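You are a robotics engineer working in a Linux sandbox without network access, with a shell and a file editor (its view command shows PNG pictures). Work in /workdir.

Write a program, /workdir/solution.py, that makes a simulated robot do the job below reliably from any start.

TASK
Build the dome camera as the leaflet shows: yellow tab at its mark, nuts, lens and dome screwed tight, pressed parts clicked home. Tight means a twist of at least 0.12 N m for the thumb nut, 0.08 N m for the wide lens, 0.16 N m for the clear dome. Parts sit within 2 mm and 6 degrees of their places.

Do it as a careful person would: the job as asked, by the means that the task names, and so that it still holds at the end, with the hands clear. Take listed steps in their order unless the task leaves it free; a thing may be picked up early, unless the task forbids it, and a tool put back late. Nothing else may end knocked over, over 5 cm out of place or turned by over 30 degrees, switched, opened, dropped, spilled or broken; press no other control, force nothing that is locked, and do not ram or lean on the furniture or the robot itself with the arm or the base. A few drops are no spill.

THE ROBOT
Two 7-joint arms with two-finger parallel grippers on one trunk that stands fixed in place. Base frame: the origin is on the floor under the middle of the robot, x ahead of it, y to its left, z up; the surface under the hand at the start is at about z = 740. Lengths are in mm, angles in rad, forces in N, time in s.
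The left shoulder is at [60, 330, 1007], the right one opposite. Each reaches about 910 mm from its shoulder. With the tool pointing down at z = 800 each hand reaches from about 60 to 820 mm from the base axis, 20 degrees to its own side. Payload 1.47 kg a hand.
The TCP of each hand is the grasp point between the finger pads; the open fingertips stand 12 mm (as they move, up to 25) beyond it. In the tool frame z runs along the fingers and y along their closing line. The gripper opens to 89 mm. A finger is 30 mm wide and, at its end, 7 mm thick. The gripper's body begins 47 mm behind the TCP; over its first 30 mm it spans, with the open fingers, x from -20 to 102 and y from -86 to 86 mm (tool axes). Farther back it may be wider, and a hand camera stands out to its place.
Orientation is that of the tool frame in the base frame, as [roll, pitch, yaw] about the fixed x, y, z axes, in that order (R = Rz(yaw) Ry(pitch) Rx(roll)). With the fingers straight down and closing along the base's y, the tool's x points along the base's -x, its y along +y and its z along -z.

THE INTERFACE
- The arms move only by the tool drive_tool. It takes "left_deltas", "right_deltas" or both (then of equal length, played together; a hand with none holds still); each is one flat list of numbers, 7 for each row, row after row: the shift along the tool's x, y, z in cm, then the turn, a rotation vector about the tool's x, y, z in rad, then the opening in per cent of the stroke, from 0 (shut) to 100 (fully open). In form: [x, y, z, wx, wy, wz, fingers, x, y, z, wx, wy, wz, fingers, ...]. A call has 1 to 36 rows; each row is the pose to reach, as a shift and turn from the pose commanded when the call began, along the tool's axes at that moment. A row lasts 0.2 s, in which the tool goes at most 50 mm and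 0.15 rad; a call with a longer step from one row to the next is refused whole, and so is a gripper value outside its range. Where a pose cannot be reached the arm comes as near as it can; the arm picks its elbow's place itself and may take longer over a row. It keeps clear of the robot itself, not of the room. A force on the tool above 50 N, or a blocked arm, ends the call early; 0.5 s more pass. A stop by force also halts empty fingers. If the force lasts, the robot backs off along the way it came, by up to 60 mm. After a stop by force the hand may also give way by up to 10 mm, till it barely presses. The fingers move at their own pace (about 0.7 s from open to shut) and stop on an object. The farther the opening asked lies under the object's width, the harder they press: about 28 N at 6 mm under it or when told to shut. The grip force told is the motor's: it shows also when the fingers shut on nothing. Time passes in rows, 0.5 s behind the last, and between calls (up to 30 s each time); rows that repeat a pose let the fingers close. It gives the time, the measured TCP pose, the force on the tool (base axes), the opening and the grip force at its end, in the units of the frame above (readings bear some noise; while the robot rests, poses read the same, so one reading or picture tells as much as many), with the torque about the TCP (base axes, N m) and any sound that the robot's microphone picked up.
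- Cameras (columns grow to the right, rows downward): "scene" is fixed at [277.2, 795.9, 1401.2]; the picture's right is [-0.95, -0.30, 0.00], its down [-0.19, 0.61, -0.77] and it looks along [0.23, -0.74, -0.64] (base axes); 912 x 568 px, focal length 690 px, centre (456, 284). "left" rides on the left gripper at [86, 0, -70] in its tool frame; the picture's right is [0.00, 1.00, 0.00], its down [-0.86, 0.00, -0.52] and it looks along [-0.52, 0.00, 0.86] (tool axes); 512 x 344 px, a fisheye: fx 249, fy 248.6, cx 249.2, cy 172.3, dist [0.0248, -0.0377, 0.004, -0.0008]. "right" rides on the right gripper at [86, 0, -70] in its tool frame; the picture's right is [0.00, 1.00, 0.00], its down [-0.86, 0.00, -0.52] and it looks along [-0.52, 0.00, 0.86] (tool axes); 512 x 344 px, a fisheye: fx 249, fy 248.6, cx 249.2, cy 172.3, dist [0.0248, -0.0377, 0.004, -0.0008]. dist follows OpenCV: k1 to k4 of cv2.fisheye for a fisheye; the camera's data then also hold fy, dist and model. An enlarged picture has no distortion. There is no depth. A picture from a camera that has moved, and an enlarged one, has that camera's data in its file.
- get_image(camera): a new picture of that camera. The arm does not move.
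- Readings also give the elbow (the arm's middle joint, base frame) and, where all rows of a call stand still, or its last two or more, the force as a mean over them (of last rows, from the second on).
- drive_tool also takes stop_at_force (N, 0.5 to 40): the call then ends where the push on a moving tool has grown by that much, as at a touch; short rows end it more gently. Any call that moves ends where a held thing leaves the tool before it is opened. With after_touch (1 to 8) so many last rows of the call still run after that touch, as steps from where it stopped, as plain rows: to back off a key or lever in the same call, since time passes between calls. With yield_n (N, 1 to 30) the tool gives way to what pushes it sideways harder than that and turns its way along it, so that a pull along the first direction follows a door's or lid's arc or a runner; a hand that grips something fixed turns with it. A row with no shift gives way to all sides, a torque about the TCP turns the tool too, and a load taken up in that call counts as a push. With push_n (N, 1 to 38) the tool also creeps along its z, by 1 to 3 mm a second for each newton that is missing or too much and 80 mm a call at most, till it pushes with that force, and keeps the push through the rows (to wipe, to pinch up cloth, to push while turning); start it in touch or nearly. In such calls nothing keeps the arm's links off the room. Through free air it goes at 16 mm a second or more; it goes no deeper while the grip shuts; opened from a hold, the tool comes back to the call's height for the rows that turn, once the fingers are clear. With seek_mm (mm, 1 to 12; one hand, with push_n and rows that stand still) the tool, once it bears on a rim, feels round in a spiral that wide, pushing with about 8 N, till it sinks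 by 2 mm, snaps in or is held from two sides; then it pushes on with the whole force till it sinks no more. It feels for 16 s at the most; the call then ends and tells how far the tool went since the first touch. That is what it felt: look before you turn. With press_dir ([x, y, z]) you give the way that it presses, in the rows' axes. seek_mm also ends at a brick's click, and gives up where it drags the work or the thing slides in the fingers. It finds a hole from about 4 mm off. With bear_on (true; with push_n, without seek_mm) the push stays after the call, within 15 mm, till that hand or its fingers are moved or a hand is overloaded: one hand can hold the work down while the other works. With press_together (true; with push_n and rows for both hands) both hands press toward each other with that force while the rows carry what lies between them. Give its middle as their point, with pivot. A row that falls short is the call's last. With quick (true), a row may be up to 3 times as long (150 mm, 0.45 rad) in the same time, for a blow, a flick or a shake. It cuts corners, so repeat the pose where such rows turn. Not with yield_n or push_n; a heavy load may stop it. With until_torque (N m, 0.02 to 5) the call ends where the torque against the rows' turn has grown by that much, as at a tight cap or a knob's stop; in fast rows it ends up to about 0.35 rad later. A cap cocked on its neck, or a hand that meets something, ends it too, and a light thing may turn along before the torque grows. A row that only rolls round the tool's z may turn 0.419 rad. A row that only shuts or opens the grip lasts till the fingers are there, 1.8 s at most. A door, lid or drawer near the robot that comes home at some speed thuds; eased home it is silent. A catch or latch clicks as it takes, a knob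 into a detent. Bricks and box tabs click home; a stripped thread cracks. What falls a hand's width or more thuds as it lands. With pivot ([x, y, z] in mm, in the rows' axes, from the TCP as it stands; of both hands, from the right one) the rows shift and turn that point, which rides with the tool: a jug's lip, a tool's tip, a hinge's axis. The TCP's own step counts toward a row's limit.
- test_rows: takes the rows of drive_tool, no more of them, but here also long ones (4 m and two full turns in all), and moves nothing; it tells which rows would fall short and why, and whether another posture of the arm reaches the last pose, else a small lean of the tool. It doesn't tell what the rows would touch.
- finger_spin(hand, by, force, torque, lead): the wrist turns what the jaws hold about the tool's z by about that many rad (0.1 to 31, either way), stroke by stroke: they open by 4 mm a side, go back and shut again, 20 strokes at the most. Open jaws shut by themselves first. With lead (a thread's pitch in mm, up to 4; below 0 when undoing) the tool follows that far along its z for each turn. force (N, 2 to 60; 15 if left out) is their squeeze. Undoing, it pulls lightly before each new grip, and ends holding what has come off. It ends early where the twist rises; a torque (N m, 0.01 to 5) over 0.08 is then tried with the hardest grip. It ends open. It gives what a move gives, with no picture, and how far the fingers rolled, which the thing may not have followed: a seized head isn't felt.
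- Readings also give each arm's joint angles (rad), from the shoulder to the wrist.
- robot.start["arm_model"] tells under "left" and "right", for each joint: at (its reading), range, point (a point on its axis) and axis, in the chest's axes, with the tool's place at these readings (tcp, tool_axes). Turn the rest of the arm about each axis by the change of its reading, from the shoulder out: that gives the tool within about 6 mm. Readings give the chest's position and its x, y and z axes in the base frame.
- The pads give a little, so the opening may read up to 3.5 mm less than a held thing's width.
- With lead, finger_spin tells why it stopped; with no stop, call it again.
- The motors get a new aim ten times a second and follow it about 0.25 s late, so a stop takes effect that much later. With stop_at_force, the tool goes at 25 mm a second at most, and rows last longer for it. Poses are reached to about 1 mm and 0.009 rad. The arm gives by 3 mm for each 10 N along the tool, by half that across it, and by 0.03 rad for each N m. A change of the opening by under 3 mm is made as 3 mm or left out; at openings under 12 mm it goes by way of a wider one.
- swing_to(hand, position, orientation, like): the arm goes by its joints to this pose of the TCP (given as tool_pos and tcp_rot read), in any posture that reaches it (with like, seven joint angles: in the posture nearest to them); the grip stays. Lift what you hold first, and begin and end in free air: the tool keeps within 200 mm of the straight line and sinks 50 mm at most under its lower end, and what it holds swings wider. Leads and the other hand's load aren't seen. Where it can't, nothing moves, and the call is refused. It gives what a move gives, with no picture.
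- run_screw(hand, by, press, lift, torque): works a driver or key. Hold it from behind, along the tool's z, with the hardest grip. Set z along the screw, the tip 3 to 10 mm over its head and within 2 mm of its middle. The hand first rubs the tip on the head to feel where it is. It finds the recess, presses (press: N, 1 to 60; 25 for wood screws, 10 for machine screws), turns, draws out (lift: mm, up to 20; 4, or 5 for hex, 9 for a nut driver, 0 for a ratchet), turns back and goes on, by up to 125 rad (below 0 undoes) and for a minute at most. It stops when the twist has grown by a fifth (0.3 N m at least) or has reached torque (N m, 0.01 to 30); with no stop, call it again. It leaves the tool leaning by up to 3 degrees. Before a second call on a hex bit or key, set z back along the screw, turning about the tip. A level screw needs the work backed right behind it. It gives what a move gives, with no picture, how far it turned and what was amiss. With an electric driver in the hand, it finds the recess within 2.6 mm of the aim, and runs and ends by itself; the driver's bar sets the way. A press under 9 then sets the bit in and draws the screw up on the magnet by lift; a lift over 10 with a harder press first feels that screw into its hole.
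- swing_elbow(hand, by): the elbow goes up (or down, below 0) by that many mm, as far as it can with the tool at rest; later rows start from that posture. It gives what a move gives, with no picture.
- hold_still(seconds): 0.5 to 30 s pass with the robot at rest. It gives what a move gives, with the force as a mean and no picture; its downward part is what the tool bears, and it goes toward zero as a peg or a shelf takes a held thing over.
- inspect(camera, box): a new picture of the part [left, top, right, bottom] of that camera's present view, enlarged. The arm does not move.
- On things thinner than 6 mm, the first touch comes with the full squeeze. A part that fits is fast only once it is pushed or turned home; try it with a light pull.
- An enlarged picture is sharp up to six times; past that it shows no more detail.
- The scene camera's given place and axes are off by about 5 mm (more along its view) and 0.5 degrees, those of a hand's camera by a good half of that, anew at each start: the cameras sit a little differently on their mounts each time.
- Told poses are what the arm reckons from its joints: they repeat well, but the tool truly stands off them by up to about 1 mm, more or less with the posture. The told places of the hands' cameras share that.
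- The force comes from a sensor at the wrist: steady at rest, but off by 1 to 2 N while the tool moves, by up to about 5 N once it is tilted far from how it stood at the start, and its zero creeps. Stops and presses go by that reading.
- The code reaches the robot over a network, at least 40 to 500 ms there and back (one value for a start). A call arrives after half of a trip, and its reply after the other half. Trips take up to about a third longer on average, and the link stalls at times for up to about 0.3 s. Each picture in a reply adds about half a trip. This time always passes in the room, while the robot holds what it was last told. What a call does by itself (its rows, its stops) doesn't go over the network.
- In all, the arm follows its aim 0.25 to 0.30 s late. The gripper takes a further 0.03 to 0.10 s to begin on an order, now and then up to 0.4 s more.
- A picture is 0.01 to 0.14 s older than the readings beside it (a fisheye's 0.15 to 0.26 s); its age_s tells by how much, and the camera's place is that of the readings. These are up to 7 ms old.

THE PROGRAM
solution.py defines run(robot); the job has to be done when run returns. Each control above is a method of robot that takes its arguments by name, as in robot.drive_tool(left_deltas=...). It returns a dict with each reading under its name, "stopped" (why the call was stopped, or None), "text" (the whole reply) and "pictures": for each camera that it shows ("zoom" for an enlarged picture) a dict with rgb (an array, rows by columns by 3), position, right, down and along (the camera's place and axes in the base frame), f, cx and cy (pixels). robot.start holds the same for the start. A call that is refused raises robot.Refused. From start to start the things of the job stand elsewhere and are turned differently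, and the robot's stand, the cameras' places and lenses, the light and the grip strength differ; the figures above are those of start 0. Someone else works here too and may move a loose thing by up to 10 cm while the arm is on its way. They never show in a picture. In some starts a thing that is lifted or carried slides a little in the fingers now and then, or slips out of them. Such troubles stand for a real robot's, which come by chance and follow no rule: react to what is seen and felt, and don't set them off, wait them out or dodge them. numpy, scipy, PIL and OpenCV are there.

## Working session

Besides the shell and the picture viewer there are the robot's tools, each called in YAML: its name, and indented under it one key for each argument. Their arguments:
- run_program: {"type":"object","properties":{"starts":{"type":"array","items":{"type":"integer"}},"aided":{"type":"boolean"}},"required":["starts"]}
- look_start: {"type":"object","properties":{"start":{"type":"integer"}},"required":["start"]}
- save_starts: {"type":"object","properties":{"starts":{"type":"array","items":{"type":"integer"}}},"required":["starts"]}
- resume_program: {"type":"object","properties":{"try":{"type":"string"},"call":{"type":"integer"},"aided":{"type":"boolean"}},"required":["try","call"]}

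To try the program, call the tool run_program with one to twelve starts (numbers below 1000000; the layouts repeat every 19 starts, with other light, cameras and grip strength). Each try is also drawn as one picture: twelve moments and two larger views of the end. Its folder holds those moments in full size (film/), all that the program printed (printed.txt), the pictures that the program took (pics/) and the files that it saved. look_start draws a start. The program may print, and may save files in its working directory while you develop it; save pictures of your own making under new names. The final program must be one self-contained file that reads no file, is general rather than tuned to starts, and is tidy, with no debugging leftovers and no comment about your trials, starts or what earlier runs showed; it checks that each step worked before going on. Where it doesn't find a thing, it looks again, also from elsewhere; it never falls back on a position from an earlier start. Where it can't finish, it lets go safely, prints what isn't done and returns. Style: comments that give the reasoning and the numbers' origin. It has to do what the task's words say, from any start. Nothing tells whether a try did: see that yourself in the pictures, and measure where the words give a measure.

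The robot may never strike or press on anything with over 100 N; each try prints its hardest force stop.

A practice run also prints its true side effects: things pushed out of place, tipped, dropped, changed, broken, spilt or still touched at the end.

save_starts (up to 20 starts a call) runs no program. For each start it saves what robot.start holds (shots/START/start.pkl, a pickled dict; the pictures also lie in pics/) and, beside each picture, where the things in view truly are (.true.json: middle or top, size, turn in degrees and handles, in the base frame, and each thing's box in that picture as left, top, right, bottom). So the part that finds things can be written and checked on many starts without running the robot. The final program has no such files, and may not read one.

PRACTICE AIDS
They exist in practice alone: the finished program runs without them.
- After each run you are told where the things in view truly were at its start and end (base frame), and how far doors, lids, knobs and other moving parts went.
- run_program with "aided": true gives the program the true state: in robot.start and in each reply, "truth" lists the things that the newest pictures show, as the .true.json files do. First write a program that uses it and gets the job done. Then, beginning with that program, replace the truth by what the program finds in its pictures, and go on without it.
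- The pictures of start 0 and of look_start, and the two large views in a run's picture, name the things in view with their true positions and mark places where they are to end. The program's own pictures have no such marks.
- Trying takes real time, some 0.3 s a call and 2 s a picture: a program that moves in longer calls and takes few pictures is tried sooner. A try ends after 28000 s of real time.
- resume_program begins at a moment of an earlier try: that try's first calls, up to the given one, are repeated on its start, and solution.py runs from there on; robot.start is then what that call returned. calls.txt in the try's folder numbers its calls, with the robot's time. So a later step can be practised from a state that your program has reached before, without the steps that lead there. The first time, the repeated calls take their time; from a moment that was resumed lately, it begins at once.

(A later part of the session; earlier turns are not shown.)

```bash
cd /workdir && cat src/e_find* src/f_bench*
```

```text
# ----------------------------------------------------------------------------------------------
# Finding the trays, the leaflet and the parts
# ----------------------------------------------------------------------------------------------
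TABLE, TRAY_FLOOR, TRAY_RIM, TRAY_WALL = 740.0, 748.0, 757.0, 10.0
LEAFLET_LEAN = math.radians(27)
Thing = namedtuple("Thing", "kind pose score")


def tints_of(rgb):
    """A picture's colours as paints. The table and the trays show the local light, which is taken out."""
    logs = np.log(cv2.GaussianBlur(rgb, (0, 0), 0.7).astype(np.float32) + 12)
    tints = np.stack([logs[..., 0] - logs[..., 1], logs[..., 2] - logs[..., 1], logs.mean(-1)], -1)
    small = tints[::4, ::4]
    red = (small[..., 0] > 0.35) & (abs(small[..., 1]) < 0.25)
    blue = (small[..., 0] < -0.12) & (small[..., 1] > 0.08)
    weight = (red | blue).astype(np.float32)[..., None]
    light = (small - np.where(red[..., None], RED.tint, BLUE.tint)).astype(np.float32) * weight
    light = cv2.GaussianBlur(light, (0, 0), 12) / (cv2.GaussianBlur(weight, (0, 0), 12)[..., None] + 1e-3)
    return tints - cv2.resize(light, tints.shape[1::-1])


def plane(x_range, y_range, z, pace=1.0):
    x, y = np.meshgrid(np.arange(*x_range, pace), np.arange(*y_range, pace), indexing="ij")
    return np.stack([x, y, np.full_like(x, z)], -1)


def ring_kernel(inner, outer):
    half = math.ceil(outer)
    radius = np.hypot(*np.mgrid[-half:half + 1, -half:half + 1])
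    kernel = np.clip(np.minimum(radius - inner if inner else 1, outer - radius) + 0.5, 0, 1)
    return (kernel / kernel.sum()).astype(np.float32)


class Palette:
    """Tells how much places in a picture look like given paints."""

    def __init__(self, view):
        self.view, self.tints, self.maps = view.behind([]), tints_of(view.rgb), {}

    def likeness(self, points, paints):
        for paint in paints:
            if paint not in self.maps:
                self.maps[paint] = paint.likeness(self.tints)
        pixels = np.atleast_2d(self.view.project(points))
        pixels = pixels.reshape(len(pixels), -1, 2).astype(np.float32)
        found = [cv2.remap(self.maps[paint], pixels, None, cv2.INTER_LINEAR) for paint in paints]
        return np.max(found, 0).reshape(np.shape(points)[:-1])

    def turned(self, kind, pose):
        """The part turned to where its marks show best, and how well they do."""
        poses = [Pose.upright(pose.at, yaw) for yaw in np.radians(np.arange(0, 360, 2))]
        merit = np.mean([self.likeness(np.array([p.outer(points) for p in poses]), [paint]).mean(1)
                         for points, paint in kind.marks], 0)
        best = np.argmax(np.roll(merit, 2) + merit + np.roll(merit, -2))
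        return poses[best], merit[best]

    def clear_around(self, kind, pose):
        """The share of bare ground in a band just outside the part's outline."""
        span = kind.radius + kind.height + 5
        cells = plane((-span, span), (-span, span), 0, span / 30).reshape(-1, 3) + pose.at
        inner, outer = (np.any([d.hides(self.view.eye, cells) for d in kind.drums(pose, m)], 0) for m in (1.2, 3.5))
        band = cells[outer & ~inner & self.view.sees(cells)]
        return self.likeness(band, GROUND).mean() if len(band) else 0.0

    def spots(self, kinds):
        """Places, between the table's and a tray's height, where a kind's rings of colour show."""
        middle = self.view.on_level(np.array(self.view.rgb.shape[1::-1]) / 2, TABLE)
        cells = plane((-200, 200), (-200, 200), (TABLE + TRAY_FLOOR) / 2) + (*middle[:2], 0)
        seen = self.view.sees(cells).astype(np.float32)

        def share(inner, outer, z, paints):
            kernel = ring_kernel(inner, outer)
            shown = seen * self.view.holds(self.view.project(cells + z * UP))
            found, whole = (cv2.filter2D(a, -1, kernel, borderType=cv2.BORDER_CONSTANT)
                            for a in (shown * self.likeness(cells + z * UP, paints), shown))
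            return np.maximum(found, 0) / np.maximum(whole, 0.8)

        for kind in kinds:
            # Seen at a slant, the part's flank reaches out by up to a third of its height.
            edge = kind.radius + 0.3 * kind.height + 1
            colours = np.prod([share(*zone) for zone in kind.zones], 0) ** (1 / len(kind.zones))
            score = colours * share(edge, edge + 3, kind.height / 2, GROUND)
            for _ in range(kind.count + 2):
                row, column = np.unravel_index(score.argmax(), score.shape)
                if score[row, column] < 0.33:
                    break
                yield kind, cells[row, column], colours[row, column]
                cv2.circle(score, (int(column), int(row)), int(1.8 * kind.radius), 0, -1)

    def things(self, kinds, floor):
        """Candidates for these kinds, scored by their colours, their size and their outline."""
        view = self.view
        for kind, spot, score in self.spots(kinds):
            top = kind.zones[0][2] * UP
            pose = Pose(view.on_level(view.project(spot + top), floor(spot) + top[2]) - top)
            if kind.marks:
                pose, merit = self.turned(kind, pose)
                score *= min(1.0, 0.4 + merit)
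            pose = slide_onto(view, kind.shape, pose, 1.5 + 0.15 * kind.radius)
            fit = settle([(view, kind.shape)], pose, (3, 3, 0.3, 1e-3, 1e-3, 0.1 if kind.marks else 1e-3), (1.5, 0.8))
            yield Thing(kind, fit.pose, score * self.clear_around(kind, fit.pose) * math.sqrt(fit.support))


def choose(candidates, counts):
    """The best candidates that do not overlap, up to so many of each part. True ones score 0.3 to 0.95."""
    def votes(thing):
        """A wrong kind has a wrong height, so pictures from different sides disagree on its place."""
        agreeing = sorted(t.score for t in candidates if t.kind is thing.kind and apart(t.pose.at, thing.pose.at) < 3)
        return thing.score + 0.5 * sum(agreeing[-3:-1])

    chosen = []
    for thing in sorted((t for t in candidates if t.score > 0.25), key=votes, reverse=True):
        part = thing.kind.part
        if (sum(t.kind.part is part for t in chosen) < counts[part]
                and all(apart(t.pose.at, thing.pose.at) > t.kind.radius + thing.kind.radius - 6 for t in chosen)):
            chosen.append(thing)
    return chosen


class Ground:
    """Where a set of pictures shows the bare trays and the bare table."""

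    def __init__(self, views):
        self.views, self.masks = views, []
        for view in views:
            tints = tints_of(view.rgb)
            self.masks.append({paint: (paint.likeness(tints) > 0.5).astype(np.uint8) for paint in GROUND})

    def shows(self, cells, paint):
        found = np.zeros(cells.shape[:2], bool)
        for view, masks in zip(self.views, self.masks):
            found |= cv2.remap(masks[paint], view.project(cells).astype(np.float32), None, cv2.INTER_NEAREST) > 0
        return found

    @staticmethod
    def patches(mask, cells, least_area, width):
        """The points of each large patch in a mask, less its holes and all that is narrower than `width`."""
        pace = np.linalg.norm(cells[1, 0] - cells[0, 0])
        mask = mask.astype(np.uint8)
        cv2.drawContours(mask, cv2.findContours(mask, cv2.RETR_EXTERNAL, cv2.CHAIN_APPROX_SIMPLE)[0], -1, 1, -1)
        mask = cv2.morphologyEx(mask, cv2.MORPH_OPEN, np.ones((int(width / pace) | 1,) * 2, np.uint8))
        count, labels = cv2.connectedComponents(mask)
        return [cells[labels == i] for i in range(1, count) if (labels == i).sum() * pace ** 2 > least_area]

    def trays(self):
        """A tray is red in some picture, and none shows the table through its rim or its foot."""
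        cells = plane((200, 900), (-700, 700), TRAY_RIM, 2.0)
        mask = self.shows(cells, RED) & ~self.shows(cells, BLUE) & ~self.shows(cells - (TRAY_RIM - TABLE) * UP, BLUE)
        trays = []
        for points in self.patches(mask, cells, 150 ** 2, 60):
            middle, size, angle = cv2.minAreaRect(points[:, :2].astype(np.float32))
            half = np.array(size) / 2
            trays.append(Box(Pose.upright((*middle, 0), math.radians(angle)), (*-half, TABLE), (*half, TRAY_RIM)))
        return trays

    def leaflet(self):
        """The leaflet, as a slab that leans back from the straight front edge of a wide patch of paper."""
        cells = plane((550, 950), (-600, 600), TABLE, 2.0)
        seen = np.any([view.sees(cells) for view in self.views], 0)
        for points in self.patches(seen & ~self.shows(cells, RED) & ~self.shows(cells, BLUE), cells, 250 * 20, 16):
            ys = np.unique(points[:, 1])
            xs = np.array([points[points[:, 1] == y, 0].min() for y in ys])
            lines = [np.polyfit(ys[[i, i + 60]], xs[[i, i + 60]], 1) for i in range(0, len(ys) - 60, 5)]
            edge = max((np.flatnonzero(np.abs(np.polyval(line, ys) - xs) < 4) for line in lines), key=len, default=[])
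            if len(edge) > 100:
                slope, x = np.polyfit(ys[edge], xs[edge], 1)
                foot = Pose.upright((x, 0, TABLE), -math.atan(slope)) * Pose((0, 0, 0), turn((0, LEAFLET_LEAN, 0)))
                return [Box(foot, (0, ys[edge[0]] - 15, 0), (150, ys[edge[-1]] + 15, 320))]
        return []

    def table(self):
        """The outline of the table, as far as it is in the pictures."""
        cells = plane((150, 950), (-750, 750), TABLE, 5.0)
        patches = self.patches(self.shows(cells, RED) | self.shows(cells, BLUE), cells, 150 ** 2, 25)
        if not patches:
            raise Trouble("the table is not to be seen")
        return cv2.convexHull(np.concatenate(patches)[:, :2].astype(np.float32))


def tray_walls(tray):
    for axis in (0, 1):
        for end in (tray.low[axis], tray.high[axis] - TRAY_WALL):
            low, high = list(tray.low), list(tray.high)
            low[axis], high[axis] = end, end + TRAY_WALL
            yield Box(tray.pose, low, high)


# ----------------------------------------------------------------------------------------------
# How each part is held, where it goes and how it is fastened
# ----------------------------------------------------------------------------------------------
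TURNS = np.arange(24) * math.tau / 24
SPARE = 8.0  # the jaws open this much wider than a part
Grip = namedtuple("Grip", "width held toll")  # held: the part's pose in the tool frame


def grip_at(width, point, yaw=0.0, tilt=0.0, offset=0.0):
    """The grip that puts a point of the part between the fingertips, `offset` mm from their middle."""
    axes = tool_axes(yaw, tilt)
    held = Pose(point - axes @ (offset, 0, tip_depth(width)), axes).inverse()
    return Grip(width, held, (offset / 8) ** 2 + 10 * abs(tilt))


def grips_of(width, tips, yaws=(0.0,)):
    """Grips with the fingertips so high over a part's foot: off their middle near a wall, leaning to reach far."""
    return [grip_at(width, max(tips, 1.5 + 7.5 * tilt) * UP, yaw, tilt, offset) for yaw in yaws
            for tilt, offset in ((0, 0), (0, -8), (0, 8), (0, -12), (0, 12), (0.2, 8), (0.35, 8))]


ENDS = (-math.pi / 2, math.pi / 2)
GRIPS = {
    SLEEVE: grips_of(13, 4.5), BOARD: grips_of(32, 14, TURNS), NUT: grips_of(15, 2.5),
    FLAT_CARD: grips_of(21.7, 1.5, ENDS), CARD: grips_of(21.7, 7.5, ENDS), CAPSULE: grips_of(14, 7),
    MICROPHONE: grips_of(11.8, 7), MODULE: grips_of(14, 11, ENDS), IR_RING: grips_of(25.6, 9.5),
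    LENS: grips_of(30, 4.5), HOUSING: grips_of(54.3, 34.5), LINER: grips_of(53, 5), DOME: grips_of(59, 2),
    # The seal squashes, so one corner of the fingers takes it by the upper half of its wall.
    SEAL: [grip_at(2.4, np.array([0, y, 5.3]), 0, -math.pi / 4, -15.5) for y in (-17, 17)],
    # The base is wider than the jaws open: they take two of its studs, or later the board's column.
    BASE: [grip_at(apart(a, b) + 4.8, np.array([*np.add(a, b) / 2, 16.5]), heading(np.subtract(a, b)) + math.pi / 2)
           for a in STUDS for b in STUDS if a != b],
    DECK: [grip_at(32, 36 * UP, yaw) for yaw in TURNS],
}
# Taken at a slant of 55 degrees, the flat card can be tipped by 78 degrees, from where it falls on its edge.
TIPPING_GRIP = grip_at(21.7, np.array([0, -2.55, 1.3]), -math.pi / 2, math.radians(-55), -15.5)
TIPPED = Pose((0, 6.95, 0), turn((math.radians(-78), 0, 0))) * Pose((0, -6.95, 0))
STOOD = Pose.upright((0, 10.2, 0), math.pi)

# A push fit: the fingertips, so far apart, press on the part so high over its foot. A silent one has no catch.
Push = namedtuple("Push", "gap z silent", defaults=(False,))
# How the other hand keeps the work from turning: its shut fingertips come from above, or else from the side, to a
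# radius and a height, and bear on it with a lean and a force.
Hold = namedtuple("Hold", "radius z lean force sideways", defaults=(False,))
# A thread. The fingers turn it with their tips at height z and `offset` mm off its axis, in about so many strokes,
# till the twist reaches `snug`. They then tighten it to `tight`, a third or more over the task's figure, in steps
# of up to `pace` rad, which add at most about as much twist as that.
Thread = namedtuple("Thread", "width z offset strokes snug tight pace hold")
NUT_THREAD = Thread(15, 23.6, 9, 18, 0.06, 0.16, 0.35, Hold(29.5, 25.5, 0.52, 12))
# The lens would turn the infrared ring along, so that one is held, by the edge of its flange.
LENS_THREAD = Thread(30, 59, 0, 9, 0.05, 0.125, 0.35, Hold(22.4, 46.9, 0.79, 16, True))
DOME_THREAD = Thread(59, 44, 0, 9, 0.075, 0.23, 0.16, Hold(41, 37, 0.79, 18))
# Heights are those of the part's foot over the base's: it ends at `seat`, stands at `entry` if it misses its
# way in, and sinks to `rest` under a light push.
Step = namedtuple("Step", "kind seat entry rest fastening", defaults=(None,))
STEPS = [
    *[Step(SLEEVE, (*stud, 4.6), STUD_TOP, 7) for stud in STUDS],
    Step(BOARD, (0, 0, 15), STUD_TOP, 15),
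    *[Step(NUT, (*stud, 16.7), STUD_TOP, 22, NUT_THREAD) for stud in STUDS],
    Step(CARD, (0, -35.8, 16.7), 22, 17.3, Push(0, 14)),
    Step(CAPSULE, (*ORANGE_SOCKET, 17), 22, 17.5, Push(0, 12.8, True)),
    Step(MICROPHONE, (*WHITE_SOCKET, 17), 22, 17.5, Push(0, 13.5)),
    Step(MODULE, (0, 0, 41), 44.6, 41.7, Push(0, 20.2)),
    Step(IR_RING, (0, 0, 45), 62, 46, Push(28, 8)),
    Step(LENS, (0, 0, 53.5), 61, 56, LENS_THREAD),
    Step(SEAL, (0, 0, 53), 66, 60.5, Push(33, 9.5, True)),
    Step(HOUSING, (0, 0, 4), 10, 5, Push(58, 32)),
    Step(LINER, (0, 0, 41), 45, 42, Push(36, 23, True)),
    Step(DOME, (0, 0, 37), 46, 43, DOME_THREAD),
]


# ----------------------------------------------------------------------------------------------
# What stands where, and which grip has room
# ----------------------------------------------------------------------------------------------
Plan = namedtuple("Plan", "cost hand grip thing start goal")


class Bench:
    def __init__(self):
        self.trays, self.leaflet, self.table = [], [], None
        self.loose, self.work = [], None
        self.fitted, self.finished = [], []  # the steps whose parts are on the work, and are also fastened
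        self.failures = []

    @property
    def stage(self):
        kinds = [step.kind for step in self.fitted]
        return SHELL if HOUSING in kinds else DECK if BOARD in kinds else BASE

    def floor(self, point):
        in_tray = any(tray.distance(np.array([*point[:2], TRAY_FLOOR])) < -5 for tray in self.trays)
        return TRAY_FLOOR if in_tray else TABLE

    def learn(self, views):
        """Takes all places from a set of pictures; gives the kinds that are wanted but not found."""
        ground = Ground(views)
        self.trays, self.leaflet, self.table = ground.trays(), ground.leaflet(), ground.table()
        counts = {kind: kind.count - sum(step.kind is kind for step in self.fitted) for kind in [*PARTS, self.stage]}
        kinds = [kind for kind in [*POSTURES, self.stage] if counts[kind.part]]
        things = choose([thing for view in views for thing in Palette(view).things(kinds, self.floor)], counts)
        self.loose = [thing for thing in things if thing.kind is not self.stage]
        self.work = next((thing.pose for thing in things if thing.kind is self.stage), None)
        return [kind for kind in counts if sum(thing.kind.part is kind for thing in things) < counts[kind]]

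    def forget(self, thing):
        self.loose = [other for other in self.loose if other is not thing]

    @contextlib.contextmanager
    def leaving_out(self, thing):
        loose = self.loose
        self.forget(thing)
        yield
        self.loose = loose

    def work_shape(self):
        """The work's outline, with the small parts on it as things that hide some of it."""
        bulk = [(x + step.seat[0], y + step.seat[1], radius - 0.1, step.seat[2], step.seat[2] + top)
                for step in self.fitted if step.kind not in (BOARD, HOUSING) for radius, top, x, y in step.kind.body]
        # Once the nuts are down, they show best how the board is turned.
        nuts = [rim._replace(z=rim.z + step.seat[2], at=step.seat[:2]) for rim in NUT.shape.edges[:2]
                for step in self.finished if step.kind is NUT and self.stage is DECK]
        return Shape([*self.stage.shape.edges, *nuts], [*self.stage.shape.bulk, *bulk])

    def solids(self, without=None):
        """All that stands on the table, but for the leaflet and one thing."""
        solids = [wall for tray in self.trays for wall in tray_walls(tray)]
        solids += [drum for thing in self.loose if thing is not without for drum in thing.kind.drums(thing.pose)]
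        if self.work and not (without and without.kind is self.stage):
            solids += BASE.drums(self.work)
            solids += [drum for step in self.fitted for drum in step.kind.drums(self.work * Pose(step.seat))]
        return solids

    def top_along(self, start, end, radius):
        """The height of the tallest thing within a radius of a straight way."""
        way = np.linspace(start, end, 40)
        tops = [max(map(self.floor, way))]
        for solid in self.solids():
            way[:, 2] = top = solid.pose.at[2] + np.ravel(solid.high)[-1]
            if solid.distance(way).min() < radius:
                tops.append(top)
        return max(tops)

    def off_leaflet(self, tool):
        """The pose, drawn back from the leaflet as far as the hand needs to turn round (its body is 135 mm long)."""
        for slab in self.leaflet:
            lack = 145 - slab.distance(tool.at + 47 * UP)
            if lack > 0:
                tool = tool.shifted(-lack / math.cos(LEAFLET_LEAN) * level(slab.pose.yaw))
        return tool

    def crowding(self, tools, gap, solids):
        """For each pose, how much the fingers lack of 6 mm of room, and the hand's body of 16 mm."""
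        fingers, body = hand_points(gap)
        points = np.array([tool.outer(np.r_[fingers, body]) for tool in tools])
        wanted = np.r_[np.full(len(fingers), 6.0), np.full(len(body), 16.0)]
        near = [solid for solid in solids if solid.distance(tools[0].at) < 220]
        return sum((np.maximum(wanted - solid.distance(points), 0).max(1) ** 2 for solid in [*near, *self.leaflet]),
                   np.zeros(len(tools)))

    def costs(self, hand, grip, poses, solids):
        """What speaks against holding a part at each of some poses, those that have failed before included."""
        tools = [pose * grip.held.inverse() for pose in poses]
        failed = [sum(side == hand.side and apart(tool.at, old.at) < 20 and abs(wrap(yaw_of(tool) - yaw_of(old))) < 0.5
                      for side, old in self.failures) for tool in tools]
        return self.crowding(tools, grip.width + SPARE, solids) + [hand.effort(t) for t in tools] + 25 * np.array(failed)

    def plan(self, thing, goals, hands, grips):
        """The best hand and grip to take a thing to one of some poses. A round thing counts as turned any way."""
        starts = [thing.pose] if thing.kind.marks else [Pose.upright(thing.pose.at, yaw) for yaw in TURNS]
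        solids, plans = self.solids(thing), []
        for hand in hands:
            for grip in grips:
                first, second = (self.costs(hand, grip, poses, solids) for poses in (starts, goals))
                wrists = [[hand.wrist_at(pose * grip.held.inverse()) for pose in poses] for poses in (starts, goals)]
                # Of ways that are equally good, that with the least turning is the quickest.
                cost = first[:, None] + second + 0.3 * np.abs(np.subtract.outer(*wrists)) + grip.toll
                i, j = np.unravel_index(cost.argmin(), cost.shape)
                plans.append(Plan(cost[i, j], hand, grip, thing, starts[i], goals[j]))
        return min(plans, key=lambda plan: plan.cost)

    def unease(self, spots, thing, hands):
        """What speaks against places for a thing: too little room, the leaflet, or a long reach for either hand."""
        points = spots * (1, 1, 0) + (TRAY_FLOOR + 1) * UP
        room = np.min([solid.distance(points) for solid in self.solids(thing)]
                      + [[cv2.pointPolygonTest(self.table, (x, y), True) for x, y, _ in spots]], 0) - thing.kind.radius
        lacks = [(30 - room) / 3, *[(np.linalg.norm((spots - hand.shoulder)[:, :2], axis=1) - 630) / 5 for hand in hands],
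                 *[(120 - slab.distance(points)) / 5 for slab in self.leaflet]]
        return (np.maximum(lacks, 0) ** 2).sum(0)

    def free_spots(self, thing, hands, within=math.inf):
        """Places for a thing that both hands reach, the best and then the nearest first."""
        spots = plane((350, 640), (-400, 401), TABLE, 10.0).reshape(-1, 3)
        ways = np.linalg.norm(spots - thing.pose.at, axis=1)
        order = np.argsort(self.unease(spots, thing, hands) + 0.01 * ways)
        return [np.array([*spot[:2], self.floor(spot)]) for spot in spots[order[ways[order] < within][:300]]]
```

```bash
cd /workdir && sed -n 1,290p src/g_job.py
```

```text
# ----------------------------------------------------------------------------------------------
# Looking, taking and putting down
# ----------------------------------------------------------------------------------------------
Load = namedtuple("Load", "kind width held origin")
# From 960 mm a picture covers 300 mm ahead by 320 mm across. The second round looks between the first one's places.
SURVEY_ROUNDS = ([(336, 120), (486, 120), (650, 120), (650, 420), (486, 420), (336, 420)],
                 [(400, 20), (570, 20), (570, 270), (570, 520), (400, 520), (400, 270)])


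class Worker:
    def __init__(self, robot):
        self.link = Link(robot)
        self.hands = [Hand(self.link, side) for side in ("left", "right")]
        self.bench = Bench()

    def other(self, hand):
        return self.hands[hand is self.hands[0]]

    def safe_height(self, hand, start, end):
        """The TCP's height at which a hand and its load pass 12 mm over what stands between two poses."""
        def over(points, radius):
            return self.bench.top_along(start.at, end.at, radius) + 12 - min((points @ p.axes[2]).min() for p in (start, end))

        fingers, body = hand_points(min(hand.gap, hand.opening))
        if hand.load:
            # A load is carried low, so that it does not fall far if it slips.
            lowest = np.r_[fingers, hand.load.held.outer(circle(0, 0, 0, hand.load.kind.radius))]
            return max(over(lowest, np.linalg.norm(lowest[:, :2], axis=1).max() + 20), over(body, 200))
        # An empty hand also clears the tallest loose part, wherever someone may have put it.
        return max(over(fingers, 80), over(body, 200), TRAY_FLOOR + DOME.height + 33)

    def move_over(self, hand, tool):
        """Takes a hand over all things and round the leaflet, till it hangs over a pose."""
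        hand.straighten()
        for _ in range(2):
            start, stops = hand.pose, [tool]
            if abs(hand.wrist_at(tool) - hand.wrist_at(start)) > 0.3:
                stops[:0] = [self.bench.off_leaflet(p) for p in (start, tool) if self.bench.off_leaflet(p) is not p]
            for stop in stops:
                stop = stop.at_height(max(stop.at[2], self.safe_height(hand, stop, stop)))
                arrived = hand.travel(stop, self.safe_height(hand, hand.pose, stop), 24 if hand.load else 45)
            hand.straighten()
            if arrived:
                return
        self.bench.failures.append((hand.side, tool))
        raise Trouble(f"the {hand.side} hand does not reach its place")

    def park(self, hand):
        spot = np.array([380.0, 380.0 * hand.outward, 980.0])
        if np.linalg.norm(hand.pose.at - spot) > 30:
            yaw = yaw_of(hand.pose) + hand.azimuth(spot) - hand.azimuth(hand.pose.at)
            self.move_over(hand, Pose(spot, tool_axes(yaw - hand.outward * 0.4 * hand.wrist)))

    def approach(self, hand, tool):
        self.park(self.other(hand))
        self.move_over(hand, tool)

    def survey(self):
        """Looks over the whole table; a second time, from other places, if something is missing."""
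        views = []
        for places in SURVEY_ROUNDS:
            for hand in self.hands:
                self.park(self.other(hand))
                for x, y in places:
                    hand.opening = STROKE
                    hand.straighten()
                    hand.travel(hand.hanging(x, hand.outward * y, 960), 960)
                    views.append(hand.view((121, 0, 377, 220)))
                    if hand.mount is MOUNT:
                        hand.calibrate()
                        views[-1].camera = views[-1].tool * hand.mount
            if not self.bench.learn(views):
                break
        if not self.bench.work:
            raise Trouble(f"the {self.bench.stage.name} is not to be seen")

    def find_work(self, hand, stud=(0, 0, 0)):
        """Measures where the work stands now. It is light, so each step shifts it or swings it round a stud."""
        bench, shape = self.bench, self.bench.work_shape()
        pose = bench.work.at_height(bench.floor(bench.work.at))
        view = hand.look(pose.at + 15 * UP, 68)
        if hand.load:
            view = view.behind(hand.load.kind.drums(view.tool * hand.load.held, 1.0))
        swings = [pose.swung(pose.outer(stud), a) for a in (np.linspace(-0.4, 0.4, 11) if bench.stage.marks else [0])]
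        pose = best_of(view, shape, [slide_onto(view, shape, swung, 3.5 if any(stud) else 10) for swung in swings])
        if bench.stage.marks and not any(stud):
            pose = turn_onto(view, shape, pose, 0.06)
        fit = settle([(view, shape)], pose, (5, 5, 0.3, 1e-3, 1e-3, 0.05 if bench.stage.marks else 1e-3))
        if fit.support < 0.4:
            raise Trouble(f"the {bench.stage.name} is not where it was")
        bench.work = Pose.upright(fit.pose.at, fit.pose.yaw)
        return bench.work

    def find_part(self, hand, thing, pose):
        kind = thing.kind
        near = [solid for solid in self.bench.solids(thing) if solid.distance(pose.at) < kind.radius + 40]
        view = hand.look(pose.at + kind.height / 2 * UP, kind.radius + 14).behind(near)
        pose = slide_onto(view, kind.shape, pose.at_height(self.bench.floor(pose.at)), 7)
        if kind.marks:
            pose = turn_onto(view, kind.shape, pose, 0.3)
        fit = settle([(view, kind.shape)], pose, (5, 5, 0.4, 1e-3, 1e-3, 0.1 if kind.marks else 1e-3))
        if fit.support < 0.4:
            raise Trouble(f"the {kind.name} is not where it was")
        return Pose.upright(fit.pose.at, fit.pose.yaw)

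    def find_load(self, hand):
        """Measures how the held part sits between the fingers."""
        load, kind = hand.load, hand.load.kind
        if not hand.holds(load.width):
            raise Trouble(f"the {kind.name} is no longer in the hand")
        view = hand.look((hand.pose * load.held).at + kind.height / 2 * UP, kind.radius + 10)
        prior = view.tool * load.held
        slack = (1, 1, 0.4, 0.02, 0.02, 0.04 if kind is BOARD else 1e-3)
        fit = settle([(view, kind.shape)], slide_onto(view, kind.shape, prior, 2.5), slack, prior=prior)
        if fit.support < 0.35 or apart(fit.pose.at, prior.at) > 2:
            raise Trouble(f"the {kind.name} has slid in the fingers")
        held = Pose(view.tool.inner(fit.pose.at), load.held.axes @ turn(wrap(fit.pose.yaw - prior.yaw) * UP))
        hand.load = load._replace(held=held)

    def close_on(self, hand, tool, width):
        """Goes down round a part of this width and shuts the jaws on it."""
        hand.go(tool.at_height(hand.pose.at[2]))
        if hand.lower(tool, 5) < 1.5:
            hand.settle_at(tool, 0.7)
            hand.set_gap(0)
            if hand.holds(width):
                return
        self.bench.failures.append((hand.side, tool))
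        raise Trouble("the fingers do not get round the part")

    def pick(self, plan):
        hand, grip, thing = plan.hand, plan.grip, plan.thing
        hand.opening = grip.width + SPARE
        self.approach(hand, plan.start * grip.held.inverse())
        pose = self.find_work(hand) if thing.kind is self.bench.stage else self.find_part(hand, thing, plan.start)
        self.close_on(hand, pose * grip.held.inverse(), grip.width)
        # The jaws centre the part between them; along their pads it stays where it was seen.
        seen = hand.pose.inner(pose.at)
        hand.load = Load(thing.kind, grip.width, Pose((seen[0], grip.held.at[1], seen[2]), grip.held.axes), pose)
        self.bench.forget(thing)

    def let_go(self, hand, width):
        hand.set_gap(width + SPARE)
        hand.load = None
        hand.go(hand.pose.at_height(max(hand.pose.at[2], self.safe_height(hand, hand.pose, hand.pose))), 12)

    def put_down(self, hand, pose):
        tool = pose * hand.load.held.inverse()
        self.move_over(hand, tool)
        hand.lower(tool.shifted(4 * UP), 4)
        hand.lower(tool.shifted(-3 * UP), 1.2, 5)
        self.let_go(hand, hand.load.width)

    def relay(self, plan):
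        """Moves a loose part to another place on the table."""
        self.pick(plan)
        self.put_down(plan.hand, plan.goal)
        self.bench.loose.append(plan.thing._replace(pose=plan.goal))
        return self.bench.loose[-1]

    def withdraw(self):
        """Puts back what a hand carries, lets go of all else, and parks both hands."""
        for hand in self.hands:
            if hand.load and hand.holds(hand.load.width):
                with contextlib.suppress(Trouble):
                    self.put_down(hand, hand.load.origin)
            hand.load = None
            if hand.pose.at[2] < 900:
                hand.set_gap(hand.gap + SPARE if hand.gap > 1.2 else 0)
                hand.go(hand.pose * Pose((0, 0, -45)), 12)
        for hand in self.hands:
            with contextlib.suppress(Trouble):
                self.park(hand)


# ----------------------------------------------------------------------------------------------
# The steps of the leaflet
# ----------------------------------------------------------------------------------------------
PECKS = [np.zeros(3), *circle(0, 0, 0, 0.7, 6), *circle(0, 0, 0, 1.4, 8)]
SWING = 1.1  # rad to either side: any farther, and a finger that turns a nut meets the board's column


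class Builder(Worker):
    def best_plan(self, things, goals, hands):
        """A part is built in with the fingers upright, if it has such a grip."""
        kind = things[0].kind
        grips = [grip for grip in GRIPS[kind] if grip.held.lean < 0.1] or GRIPS[kind]
        return min((self.bench.plan(thing, goals, hands, grips) for thing in things), key=lambda plan: plan.cost)

    def loose(self, kind):
        things = [thing for thing in self.bench.loose if thing.kind.part is kind]
        if not things:
            raise Trouble(f"no {kind.name} is to be seen")
        return things

    def bring_near(self, kind, goals):
        """Plans a part's way to the work. One that is far off or hemmed in is first moved to a free spot."""
        things = [self.stand_card(thing) if thing.kind is FLAT_CARD else thing for thing in self.loose(kind)]
        direct = self.best_plan(things, goals, self.hands)
        spot = self.bench.free_spots(direct.thing, self.hands)[0]
        with self.bench.leaving_out(direct.thing):
            moved = [Thing(kind, Pose.upright(spot, yaw), 1) for yaw in (TURNS[::4] if kind.marks else [0])]
            onward = self.best_plan(moved, goals, self.hands)
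        ends = [onward.thing.pose] if kind.marks else [Pose.upright(spot, yaw) for yaw in TURNS]
        relay = min((self.bench.plan(thing, ends, self.hands, GRIPS[kind]) for thing in things), key=lambda p: p.cost)
        if relay.cost + onward.cost > direct.cost - 15:
            return direct
        return self.best_plan([self.relay(relay)], goals, self.hands)

    def stand_card(self, thing):
        """Lays the card with its lower edge away from a shoulder, where there is room, and tips it onto that edge."""
        bench, solids = self.bench, self.bench.solids(thing)
        options = [(hand, thing.pose) for hand in self.hands]
        options += [(hand, Pose.upright(spot, hand.azimuth(spot) - math.pi / 2))
                    for spot in bench.free_spots(thing, self.hands)[::10] for hand in self.hands]
        hand, pose = min(options, key=lambda o: bench.costs(o[0], TIPPING_GRIP, [o[1], o[1] * TIPPED], solids).sum())
        if pose is not thing.pose:
            thing = self.relay(bench.plan(thing, [pose], self.hands, GRIPS[FLAT_CARD]))
        self.pick(Plan(0, hand, TIPPING_GRIP, thing, thing.pose, None))
        flat = hand.load.origin
        self.put_down(hand, flat * TIPPED)
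        bench.loose.append(Thing(CARD, flat * STOOD, 1))
        return bench.loose[-1]

    def work_spot(self, within):
        """The best place on the bare table for the work, and how much better it is than the present one."""
        bench = self.bench
        thing = Thing(bench.stage, bench.work, 1)
        spots = [spot for spot in bench.free_spots(thing, self.hands, within) if spot[2] == TABLE and spot[0] > 415]
        spots = np.array([bench.work.at, *spots[:1]])
        unease = bench.unease(spots, thing, self.hands)
        return spots[unease.argmin()], unease[0] - unease.min()

    def place_base(self):
        """Moves the base to where both hands reach it with room to spare, unless it stands there already."""
        bench = self.bench
        spot, gain = self.work_spot(math.inf)
        if gain > 15:
            goals = [Pose.upright(spot, yaw) for yaw in TURNS]
            plan = bench.plan(Thing(BASE, bench.work, 1), goals, self.hands, GRIPS[BASE])
            self.pick(plan)
            bench.work = None
            self.put_down(plan.hand, plan.goal)
            bench.work = plan.goal

    def screw_side(self, hand):
        """The side of the work from which a hand screws: the other hand then has room to come in from opposite."""
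        return hand.azimuth(self.bench.work.at) + 1.35 * hand.outward

    def present(self, hand, step):
        """Turns the work on the table, by the board's column, till a nut's stud is on this hand's side."""
        bench = self.bench
        yaw = self.screw_side(hand) - heading(step.seat)
        if step.kind is NUT and abs(wrap(bench.work.yaw - yaw)) > 0.3:
            goal = Pose.upright(self.work_spot(25)[0], yaw)
            self.pick(bench.plan(Thing(DECK, bench.work, 1), [goal], [hand], GRIPS[DECK]))
            held, width, hand.load = hand.load.held, hand.load.width, None
            hand.travel((goal * held.inverse()).at_height(hand.pose.at[2]), hand.pose.at[2], 10)
            bench.work = hand.pose * held
            self.let_go(hand, width)
            self.find_work(hand)

    def screw_axis(self, hand, step):
        """A frame on a thread's axis; its x points to the side from which the hand works."""
        work = self.bench.work
        axis = work.outer((*step.seat[:2], 0))
        return Pose.upright(axis, heading(axis - work.at) if step.kind is NUT else self.screw_side(hand))

    def put_on(self, step):
        """Fetches a step's part and sets it into its place; gives the hand that did it."""
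        bench, kind, screwed = self.bench, step.kind, isinstance(step.fastening, Thread)
        rest = np.array([*step.seat[:2], step.rest])
        goals = [bench.work * Pose.upright(rest + 30 * screwed * UP, yaw) for yaw in ([0] if kind.marks else TURNS)]
        plan = self.bring_near(kind, goals)
        hand = plan.hand
        if screwed:
            self.present(hand, step)
            goal = self.screw_axis(hand, step) * Pose.upright(step.rest * UP, math.pi + 0.45)
            plan = self.best_plan([plan.thing], [goal], [hand])
        place = bench.work.inverse() * plan.goal
        self.pick(plan)
        if not any(self.insert(hand, step, self.take_aim(hand, place)) for _ in range(2)):
            bench.failures.append((hand.side, hand.pose))
            raise Trouble(f"the {kind.name} does not go in")
        bench.fitted.append(step)
        width, axis, hand.load = hand.load.width, (hand.pose * hand.load.held).at, None
        if screwed:
            self.stroke(hand, axis, 0.9, step.fastening.snug)
        self.let_go(hand, width)
        return hand
```

```bash
cd /workdir && sed -n 290,540p src/g_job.py; cat mock.py
```

```text
        return hand

    def take_aim(self, hand, place):
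        """Measures the work and the held part from one pose, so that the camera's errors cancel."""
        tool = self.bench.work * place * hand.load.held.inverse()
        aside = tool.shifted((33 + 0.3 * hand.load.kind.radius) * level(yaw_of(tool)))
        self.approach(hand, aside.at_height(self.safe_height(hand, aside, tool)))
        self.find_load(hand)
        return self.find_work(hand) * place * hand.load.held.inverse()

    def insert(self, hand, step, tool):
        """Lowers the held part to its rest, pecking round the aim if it meets the rim; tells if it went in."""
        hover = tool.shifted((step.entry + 2 - step.rest) * UP)
        hand.go(tool.at_height(hand.pose.at[2]), 24)
        if hand.lower(hover, 5) > 1.5:
            return False
        deep = 3 + min(2.5, 0.55 * (step.entry - step.rest))
        for peck in PECKS:
            hand.settle_at(hover.shifted(peck))
            if hand.lower(tool.shifted(peck - 3 * UP), 1.2, deep) < deep:
                return True
            hand.go(hand.pose.at_height(hover.at[2]), 5)
        return False

    def find_fitted(self, hand, step):
        """Gives the pose of a step's part in the frame of its seat. One that is not there has to be fetched anew."""
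        bench, kind = self.bench, step.kind
        # The fingers move on past the part, out of the camera's sight of it.
        yaw = yaw_of(hand.pose)
        self.approach(hand, Pose(bench.work.outer(step.seat) + 35 * level(yaw), tool_axes(yaw)))
        seat = self.find_work(hand) * Pose(step.seat)
        blinds = [drum for other in bench.fitted if other is not step
                  for drum in other.kind.drums(bench.work * Pose(other.seat), -0.5)]
        view = hand.look(seat.at + kind.height / 2 * UP, kind.radius + 12).behind(blinds)
        heights = np.arange(-1, step.rest - step.seat[2] + 3, 0.4)
        pose = best_of(view, kind.shape, [seat.shifted(z * UP) for z in heights])
        if kind is MODULE:
            pose = turn_onto(view, kind.shape, pose, 0.6)
        fit = settle([(view, kind.shape)], pose, (0.5, 0.5, 1, 0.01, 0.01, 0.1 if kind.marks else 1e-3))
        if fit.support < 0.3 or apart(fit.pose.at, seat.at) > 2:
            bench.fitted.remove(step)
            raise Trouble(f"the {kind.name} is not in its place")
        return seat.inverse() * fit.pose

    def easiest(self, hand, grips, poses):
        """Of the ways to hold a part that is on the work, the tool's pose with the most room and the least turning."""
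        bench, options = self.bench, []
        for grip in grips:
            tools = [pose * grip.held.inverse() for pose in poses]
            costs = bench.costs(hand, grip, poses, bench.solids()) + grip.toll
            options += zip(costs + [abs(hand.wrist_at(tool) - hand.wrist) for tool in tools], tools)
        return min(options, key=lambda option: option[0])[1]

    def true_up(self, hand, step, seen):
        """Turns the night module on its column till its tab is at the mark: nothing there guides it."""
        width = GRIPS[MODULE][0].width
        for _ in range(3):
            # A little over a third of the task's 6 degrees.
            if abs(seen.yaw) < 0.04:
                return
            part = self.bench.work * Pose(step.seat) * Pose.upright(seen.at, seen.yaw)
            tool, hand.opening = self.easiest(hand, GRIPS[MODULE], [part]), width + SPARE
            self.approach(hand, tool)
            self.close_on(hand, tool, width)
            hand.go(hand.pose.swung(part.at, -seen.yaw))
            self.let_go(hand, width)
            seen = self.find_fitted(hand, step)
        if abs(seen.yaw) > 0.08:
            raise Trouble("the yellow tab is not at its mark")

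    def press_home(self, hand, step):
        push = step.fastening
        poses = [self.bench.work * Pose.upright(step.seat, yaw) for yaw in TURNS]
        home, hand.opening = self.easiest(hand, [grip_at(push.gap, push.z * UP)], poses), push.gap
        hover = home.shifted((step.rest - step.seat[2] + 4) * UP)
        self.approach(hand, home)
        if hand.lower(hover, 5) > 1.5:
            raise Trouble(f"the {step.kind.name} stands too high to be pressed")
        hand.settle_at(hover, 0.6)
        done = hand.press(home, push.silent)
        # Under the push, fingers that stand apart may have closed in on the part.
        self.let_go(hand, push.gap)
        if not done:
            raise Trouble(f"the {step.kind.name} does not go home")

    def stroke(self, hand, axis, angle, snug):
        """Shuts the jaws and turns them clockwise with a light push; tells if the twist rose to `snug`."""
        start, hand.opening = hand.pose, 0
        arc = [start.swung(axis, -a) for a in np.linspace(0, angle, math.ceil(angle / 0.38) + 1)]
        push = hand.push(5)
        stopped = hand.drive([start, *(p.shifted(push) for p in arc), arc[-1].shifted(0.2 * push)],
                             quick=True, until_torque=snug)
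        return bool(stopped)

    def wrench(self, hand, step, offset):
        """The pose in which a hand turns a part: its camera outward, its fingers `offset` mm out from the axis."""
        thread = step.fastening
        return self.screw_axis(hand, step) * grip_at(thread.width, thread.z * UP, math.pi, 0, -offset).held.inverse()

    def wind_back(self, hand, step, offset, angle):
        """Opens the jaws and turns them to an angle, counted anticlockwise from the middle of their swing."""
        axis, tool = self.screw_axis(hand, step).at, self.wrench(hand, step, offset)
        now, hand.opening = wrap(yaw_of(hand.pose) - yaw_of(tool)), step.fastening.width + SPARE - 2
        back = [tool.swung(axis, a) for a in np.linspace(now, angle, 2 + int(abs(angle - now) / 0.38))]
        hand.drive([hand.pose, *back[1:], back[-1], back[-1]], quick=True)

    def run_down(self, hand, step):
        """Turns a nut, lens or dome stroke by stroke till it is snug.

        A stroke also stops now and then where the part only binds, so it takes two stops in a row.
        """
        thread, stops = step.fastening, 0
        for _ in range(thread.strokes + 4):
            self.wind_back(hand, step, thread.offset, SWING)
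            stopped = self.stroke(hand, self.screw_axis(hand, step).at, 2 * SWING, thread.snug)
            if not hand.holds(thread.width):
                raise Trouble(f"the {step.kind.name} is no longer between the fingers")
            if stopped and step.kind is NUT:
                self.find_work(hand, step.seat)
            stops = stops + 1 if stopped else 0
            if stops == 2:
                return

    def hold_down(self, hand, side, hold):
        """Leans a hand's shut fingertips on the work, from opposite `side`."""
        out = -level(side)
        axes = turn((heading(out) - hand.outward * math.pi / 2) * UP) @ turn((-hand.outward * hold.lean, 0, 0)) @ DOWN
        tool = Pose(self.bench.work.at + hold.radius * out + hold.z * UP - tip_depth(0) * axes[:, 2], axes)
        back = 1.6 * out if hold.sideways else UP
        hand.opening = 0
        # It takes its posture while still well away from the other arm.
        self.move_over(hand, Pose(hand.pose.at, axes))
        self.move_over(hand, tool * Pose((0, 0, -80)))
        hand.go(tool.shifted(5 * back) * Pose((0, 0, -8)), 20)
        hand.go(tool.shifted(5 * back), 5, stop_at_force=6)
        touched = 0.5 < hand.lower(tool.shifted(-5 * back), 1.2, 8 * back @ back, back) < 8 * back @ back
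        if touched:
            height, way = hand.pose.at[2], unit(-UP - 0.15 * out) @ axes
            hand.drive([hand.pose] * 6, push_n=hold.force, bear_on=True, press_dir=way.tolist())
        if not touched or hand.pose.at[2] < height - 5:
            raise Trouble("the holding hand finds no hold")

    def tighten(self, hand, step):
        """Twists a part on, by the wrist's torque reading, while the other hand holds; gives the most twist reached."""
        thread, helper, axis = step.fastening, self.other(hand), self.screw_axis(hand, step)
        most = 0.0
        for stroke in range(24):
            # To keep clear of the other hand, this one stands 9 mm back and swings only 0.35 rad to either side.
            self.wind_back(hand, step, 9, 0.35)
            zero, twist, left = hand.twist(axis.at), 0.0, 0.7
            hand.set_gap(0)
            if stroke == 0:
                self.hold_down(helper, axis.yaw, thread.hold)
            while left > 0.04 and most < thread.tight:
                angle = min(left, max(0.06, thread.pace * (1 - twist / thread.tight)))
                if hand.drive([hand.pose.swung(axis.at, -share * angle) for share in (0.33, 0.67, 1, 1, 1)]):
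                    raise Trouble("the hands are in each other's way")
                twist, left = max(0.0, hand.twist(axis.at) - zero), left - angle
                most = max(most, twist)
            if most >= thread.tight:
                break
        hand.set_gap(thread.width + SPARE)
        helper.go(helper.pose * Pose((0, 0, -80)), 12)
        return most

    def screw_home(self, hand, step):
        thread = step.fastening
        self.present(hand, step)
        hand.opening = thread.width + SPARE
        self.approach(hand, self.wrench(hand, step, thread.offset))
        self.close_on(hand, self.wrench(hand, step, thread.offset), thread.width)
        self.run_down(hand, step)
        twist = self.tighten(hand, step)
        self.let_go(hand, thread.width)
        if twist < 0.85 * thread.tight:
            raise Trouble(f"the {step.kind.name} does not get tight")

    def get_on(self, step):
        """Sees to it that a step's part is in its place; gives the hand that is there and the part's pose."""
        bench = self.bench
        accounted = [thing.kind.part for thing in bench.loose] + [other.kind for other in bench.fitted]
        if step not in bench.fitted and accounted.count(step.kind) < step.kind.count:
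            # A part that is nowhere on the table may have fallen into its place.
            bench.fitted.append(step)
        if step in bench.fitted:
            hand = min(self.hands, key=lambda h: apart(h.shoulder, bench.work.at))
            hand.opening = 60
            self.approach(hand, hand.hanging(*bench.work.at[:2], 0))
            try:
                return hand, self.find_fitted(hand, step)
            except Trouble:
                if step in bench.fitted:
                    raise
        hand = self.put_on(step)
        return hand, self.find_fitted(hand, step)

    def do(self, step, clicks):
        """Does one step. `clicks` is how many had been heard before it: a part may click as it is set in."""
        if self.bench.stage is BASE:
            self.place_base()
        hand, seen = self.get_on(step)
        if isinstance(step.fastening, Push):
            if self.link.clicks == clicks:
                if step.kind is MODULE:
                    self.true_up(hand, step, seen)
                self.press_home(hand, step)
                self.find_fitted(hand, step)
        else:
            if step.fastening:
                self.screw_home(hand, step)
                seen = self.find_fitted(hand, step)
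            # One picture tells a height to about 1.5 mm only; a part that has not gone down stands 5 mm or more high.
            if seen.at[2] > 3.5:
                raise Trouble(f"the {step.kind.name} stands {seen.at[2]:.0f} mm too high")
        self.bench.finished.append(step)

    def build(self):
        """Does the steps in order. After any trouble it lets go, looks over the table and tries again."""
        lost = True
        for step in STEPS:
            clicks = self.link.clicks
            for _ in range(5):
                try:
                    if lost:
                        self.survey()
                    lost = False
                    self.do(step, clicks)
                    break
                except Trouble as trouble:
                    print(f"{step.kind.name}: {trouble}")
                    lost = True
                    self.withdraw()
            else:
                return STEPS[STEPS.index(step):]
        return []


def run(robot):
    builder = Builder(robot)
    undone = builder.build()
    builder.withdraw()
    print("Not done: " + ", ".join(step.kind.name for step in undone) if undone else "The dome camera is built.")
import sys,os,pickle,glob
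os.makedirs('tmp/mock',exist_ok=True)
src=''.join(open(f).read() for f in sorted(glob.glob('src/[a-y]*.py')))
maps=pickle.load(open('tmp/maps.pkl','rb'))
exec(compile(src,'src','exec'))
def slide_onto(v,s,p,r): return p
def turn_onto(v,s,p,r): return p
def best_of(v,s,p): return p[2]
def settle(s,p,*a,**k): return Fit(p,1,50)
def mount_from_fingers(v): return Pose(MOUNT.at,MOUNT.axes),1
def learn(self,views):
    m=maps[START]; K=POSTURES+[BASE]
    self.trays=[Box(Pose(*p),l,h) for p,l,h in m['trays']]; self.leaflet=[Box(Pose(*p),l,h) for p,l,h in m['leaf']]; self.table=m['table']
    if not self.work:
        T=[Thing(K[i],Pose(*p),1) for i,p in zip(m['things'],m['poses'])]
        self.loose=[t for t in T if t.kind is not BASE]; self.work=[t.pose for t in T if t.kind is BASE][0]
    return []
Bench.learn=learn
Hand.holds=lambda s,w: True
_low=Hand.lower
def low(self,t,pace,enough=1.5):
    if enough>4: t=t.shifted(3*UP)
    _low(self,t,pace,enough); return 3.0 if enough>4 else 0.0
Hand.lower=low
TW=[0]
def tw(s,p): TW[0]+=0.05; return TW[0]
Hand.twist=tw
class Robot:
    class Refused(Exception): pass
    def __init__(s):
        s.P={'left':Pose((373,273,1084),DOWN),'right':Pose((446,-122,1048),DOWN)}; s.g={'left':88.7,'right':88.7}; s.t=0; s.n=0; s.pics=0; s.strokes=0
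        s.start=s.reply(); s.start['pictures']={k:dict(f=249,fy=249,cx=249,cy=172,dist=[0,0,0,0]) for k in s.P}
    def w(s,k):
        o=1 if k=='left' else -1; p=s.P[k]
        return wrap((yaw_of(p)-heading(p.at-(60,330*o,0)))*o-3.14)
    def reply(s,stopped=None):
        r=dict(text='',stopped=stopped,clock=round(s.t,1))
        for k,p in s.P.items():
            r.update({k+'_tool_pos':list(p.at),k+'_tcp_rot':list(Rotation.from_matrix(p.axes).as_euler('xyz')),k+'_finger_gap':s.g[k],k+'_ft_force':[0,0,0],k+'_torque':[0,0,0],k+'_joint angles':[0]*6+[s.w(k)]})
        return r
    def drive_tool(s,**k):
        side='left' if 'left_deltas' in k else 'right'; R=np.array(k[side+'_deltas']).reshape(-1,7); m=3 if k.get('quick') else 1
        assert len(R)<=36,len(R)
        P0=s.P[side]; last=P0; w=s.w(side)
        for r in R:
            P=P0*Pose(r[:3]*10,turn(r[3:6])); d=last.inverse()*P
            assert np.linalg.norm(d.at)<=50*m and np.linalg.norm(turn_of(d.axes))<=0.15*m,(d.at,turn_of(d.axes)); last=P
            s.P[side]=P
            if abs(s.w(side)-w)>3 or abs(s.w(side))>3.05: s.wr=getattr(s,'wr',0)+1; log('WRIST',w,s.w(side))
            w=s.w(side); s.t+=max(0.2,np.linalg.norm(d.at)/25 if 'stop_at_force' in k else 0)
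        s.g[side]=R[-1,6]*STROKE/100; s.t+=0.8; s.n+=1
        if 'until_torque' in k:
            s.strokes+=1
            if s.strokes%15==0: return s.reply('torque')
        return s.reply()
    def swing_elbow(s,**k): return s.reply()
    def inspect(s,camera,box):
        A=(s.P[camera]*MOUNT).axes; s.t+=0.6; s.pics+=1
        return dict(text='',pictures=dict(zoom=dict(rgb=np.zeros((9,9,3),np.uint8),f=500,cx=4,cy=4,right=A[:,0],down=A[:,1],along=A[:,2])))
os.chdir('tmp/mock')
exec(compile(open('/workdir/xlog.py').read(),'xlog','exec'))
for START in [int(a) for a in sys.argv[1:]] or maps:
    _T=open('trace%d.txt'%START,'w',buffering=1)
    r=Robot(); t=time.process_time(); run(r)
    L=open('trace%d.txt'%START).read().split('\n')
    import re as _re
    picks=[_re.search(r'Plan\(([\d.]+) (\w+) ([a-z ]+)',l).groups() for l in L if 'PICK' in l]
    print(START,'t %.0f calls %d pics %d cpu %.0f wr %d'%(r.t,r.n,r.pics,time.process_time()-t,getattr(r,'wr',0)),' '.join('%s%s:%.0f'%(h[0].upper(),n.split()[-1][:4],float(c)) for c,h,n in picks))
```

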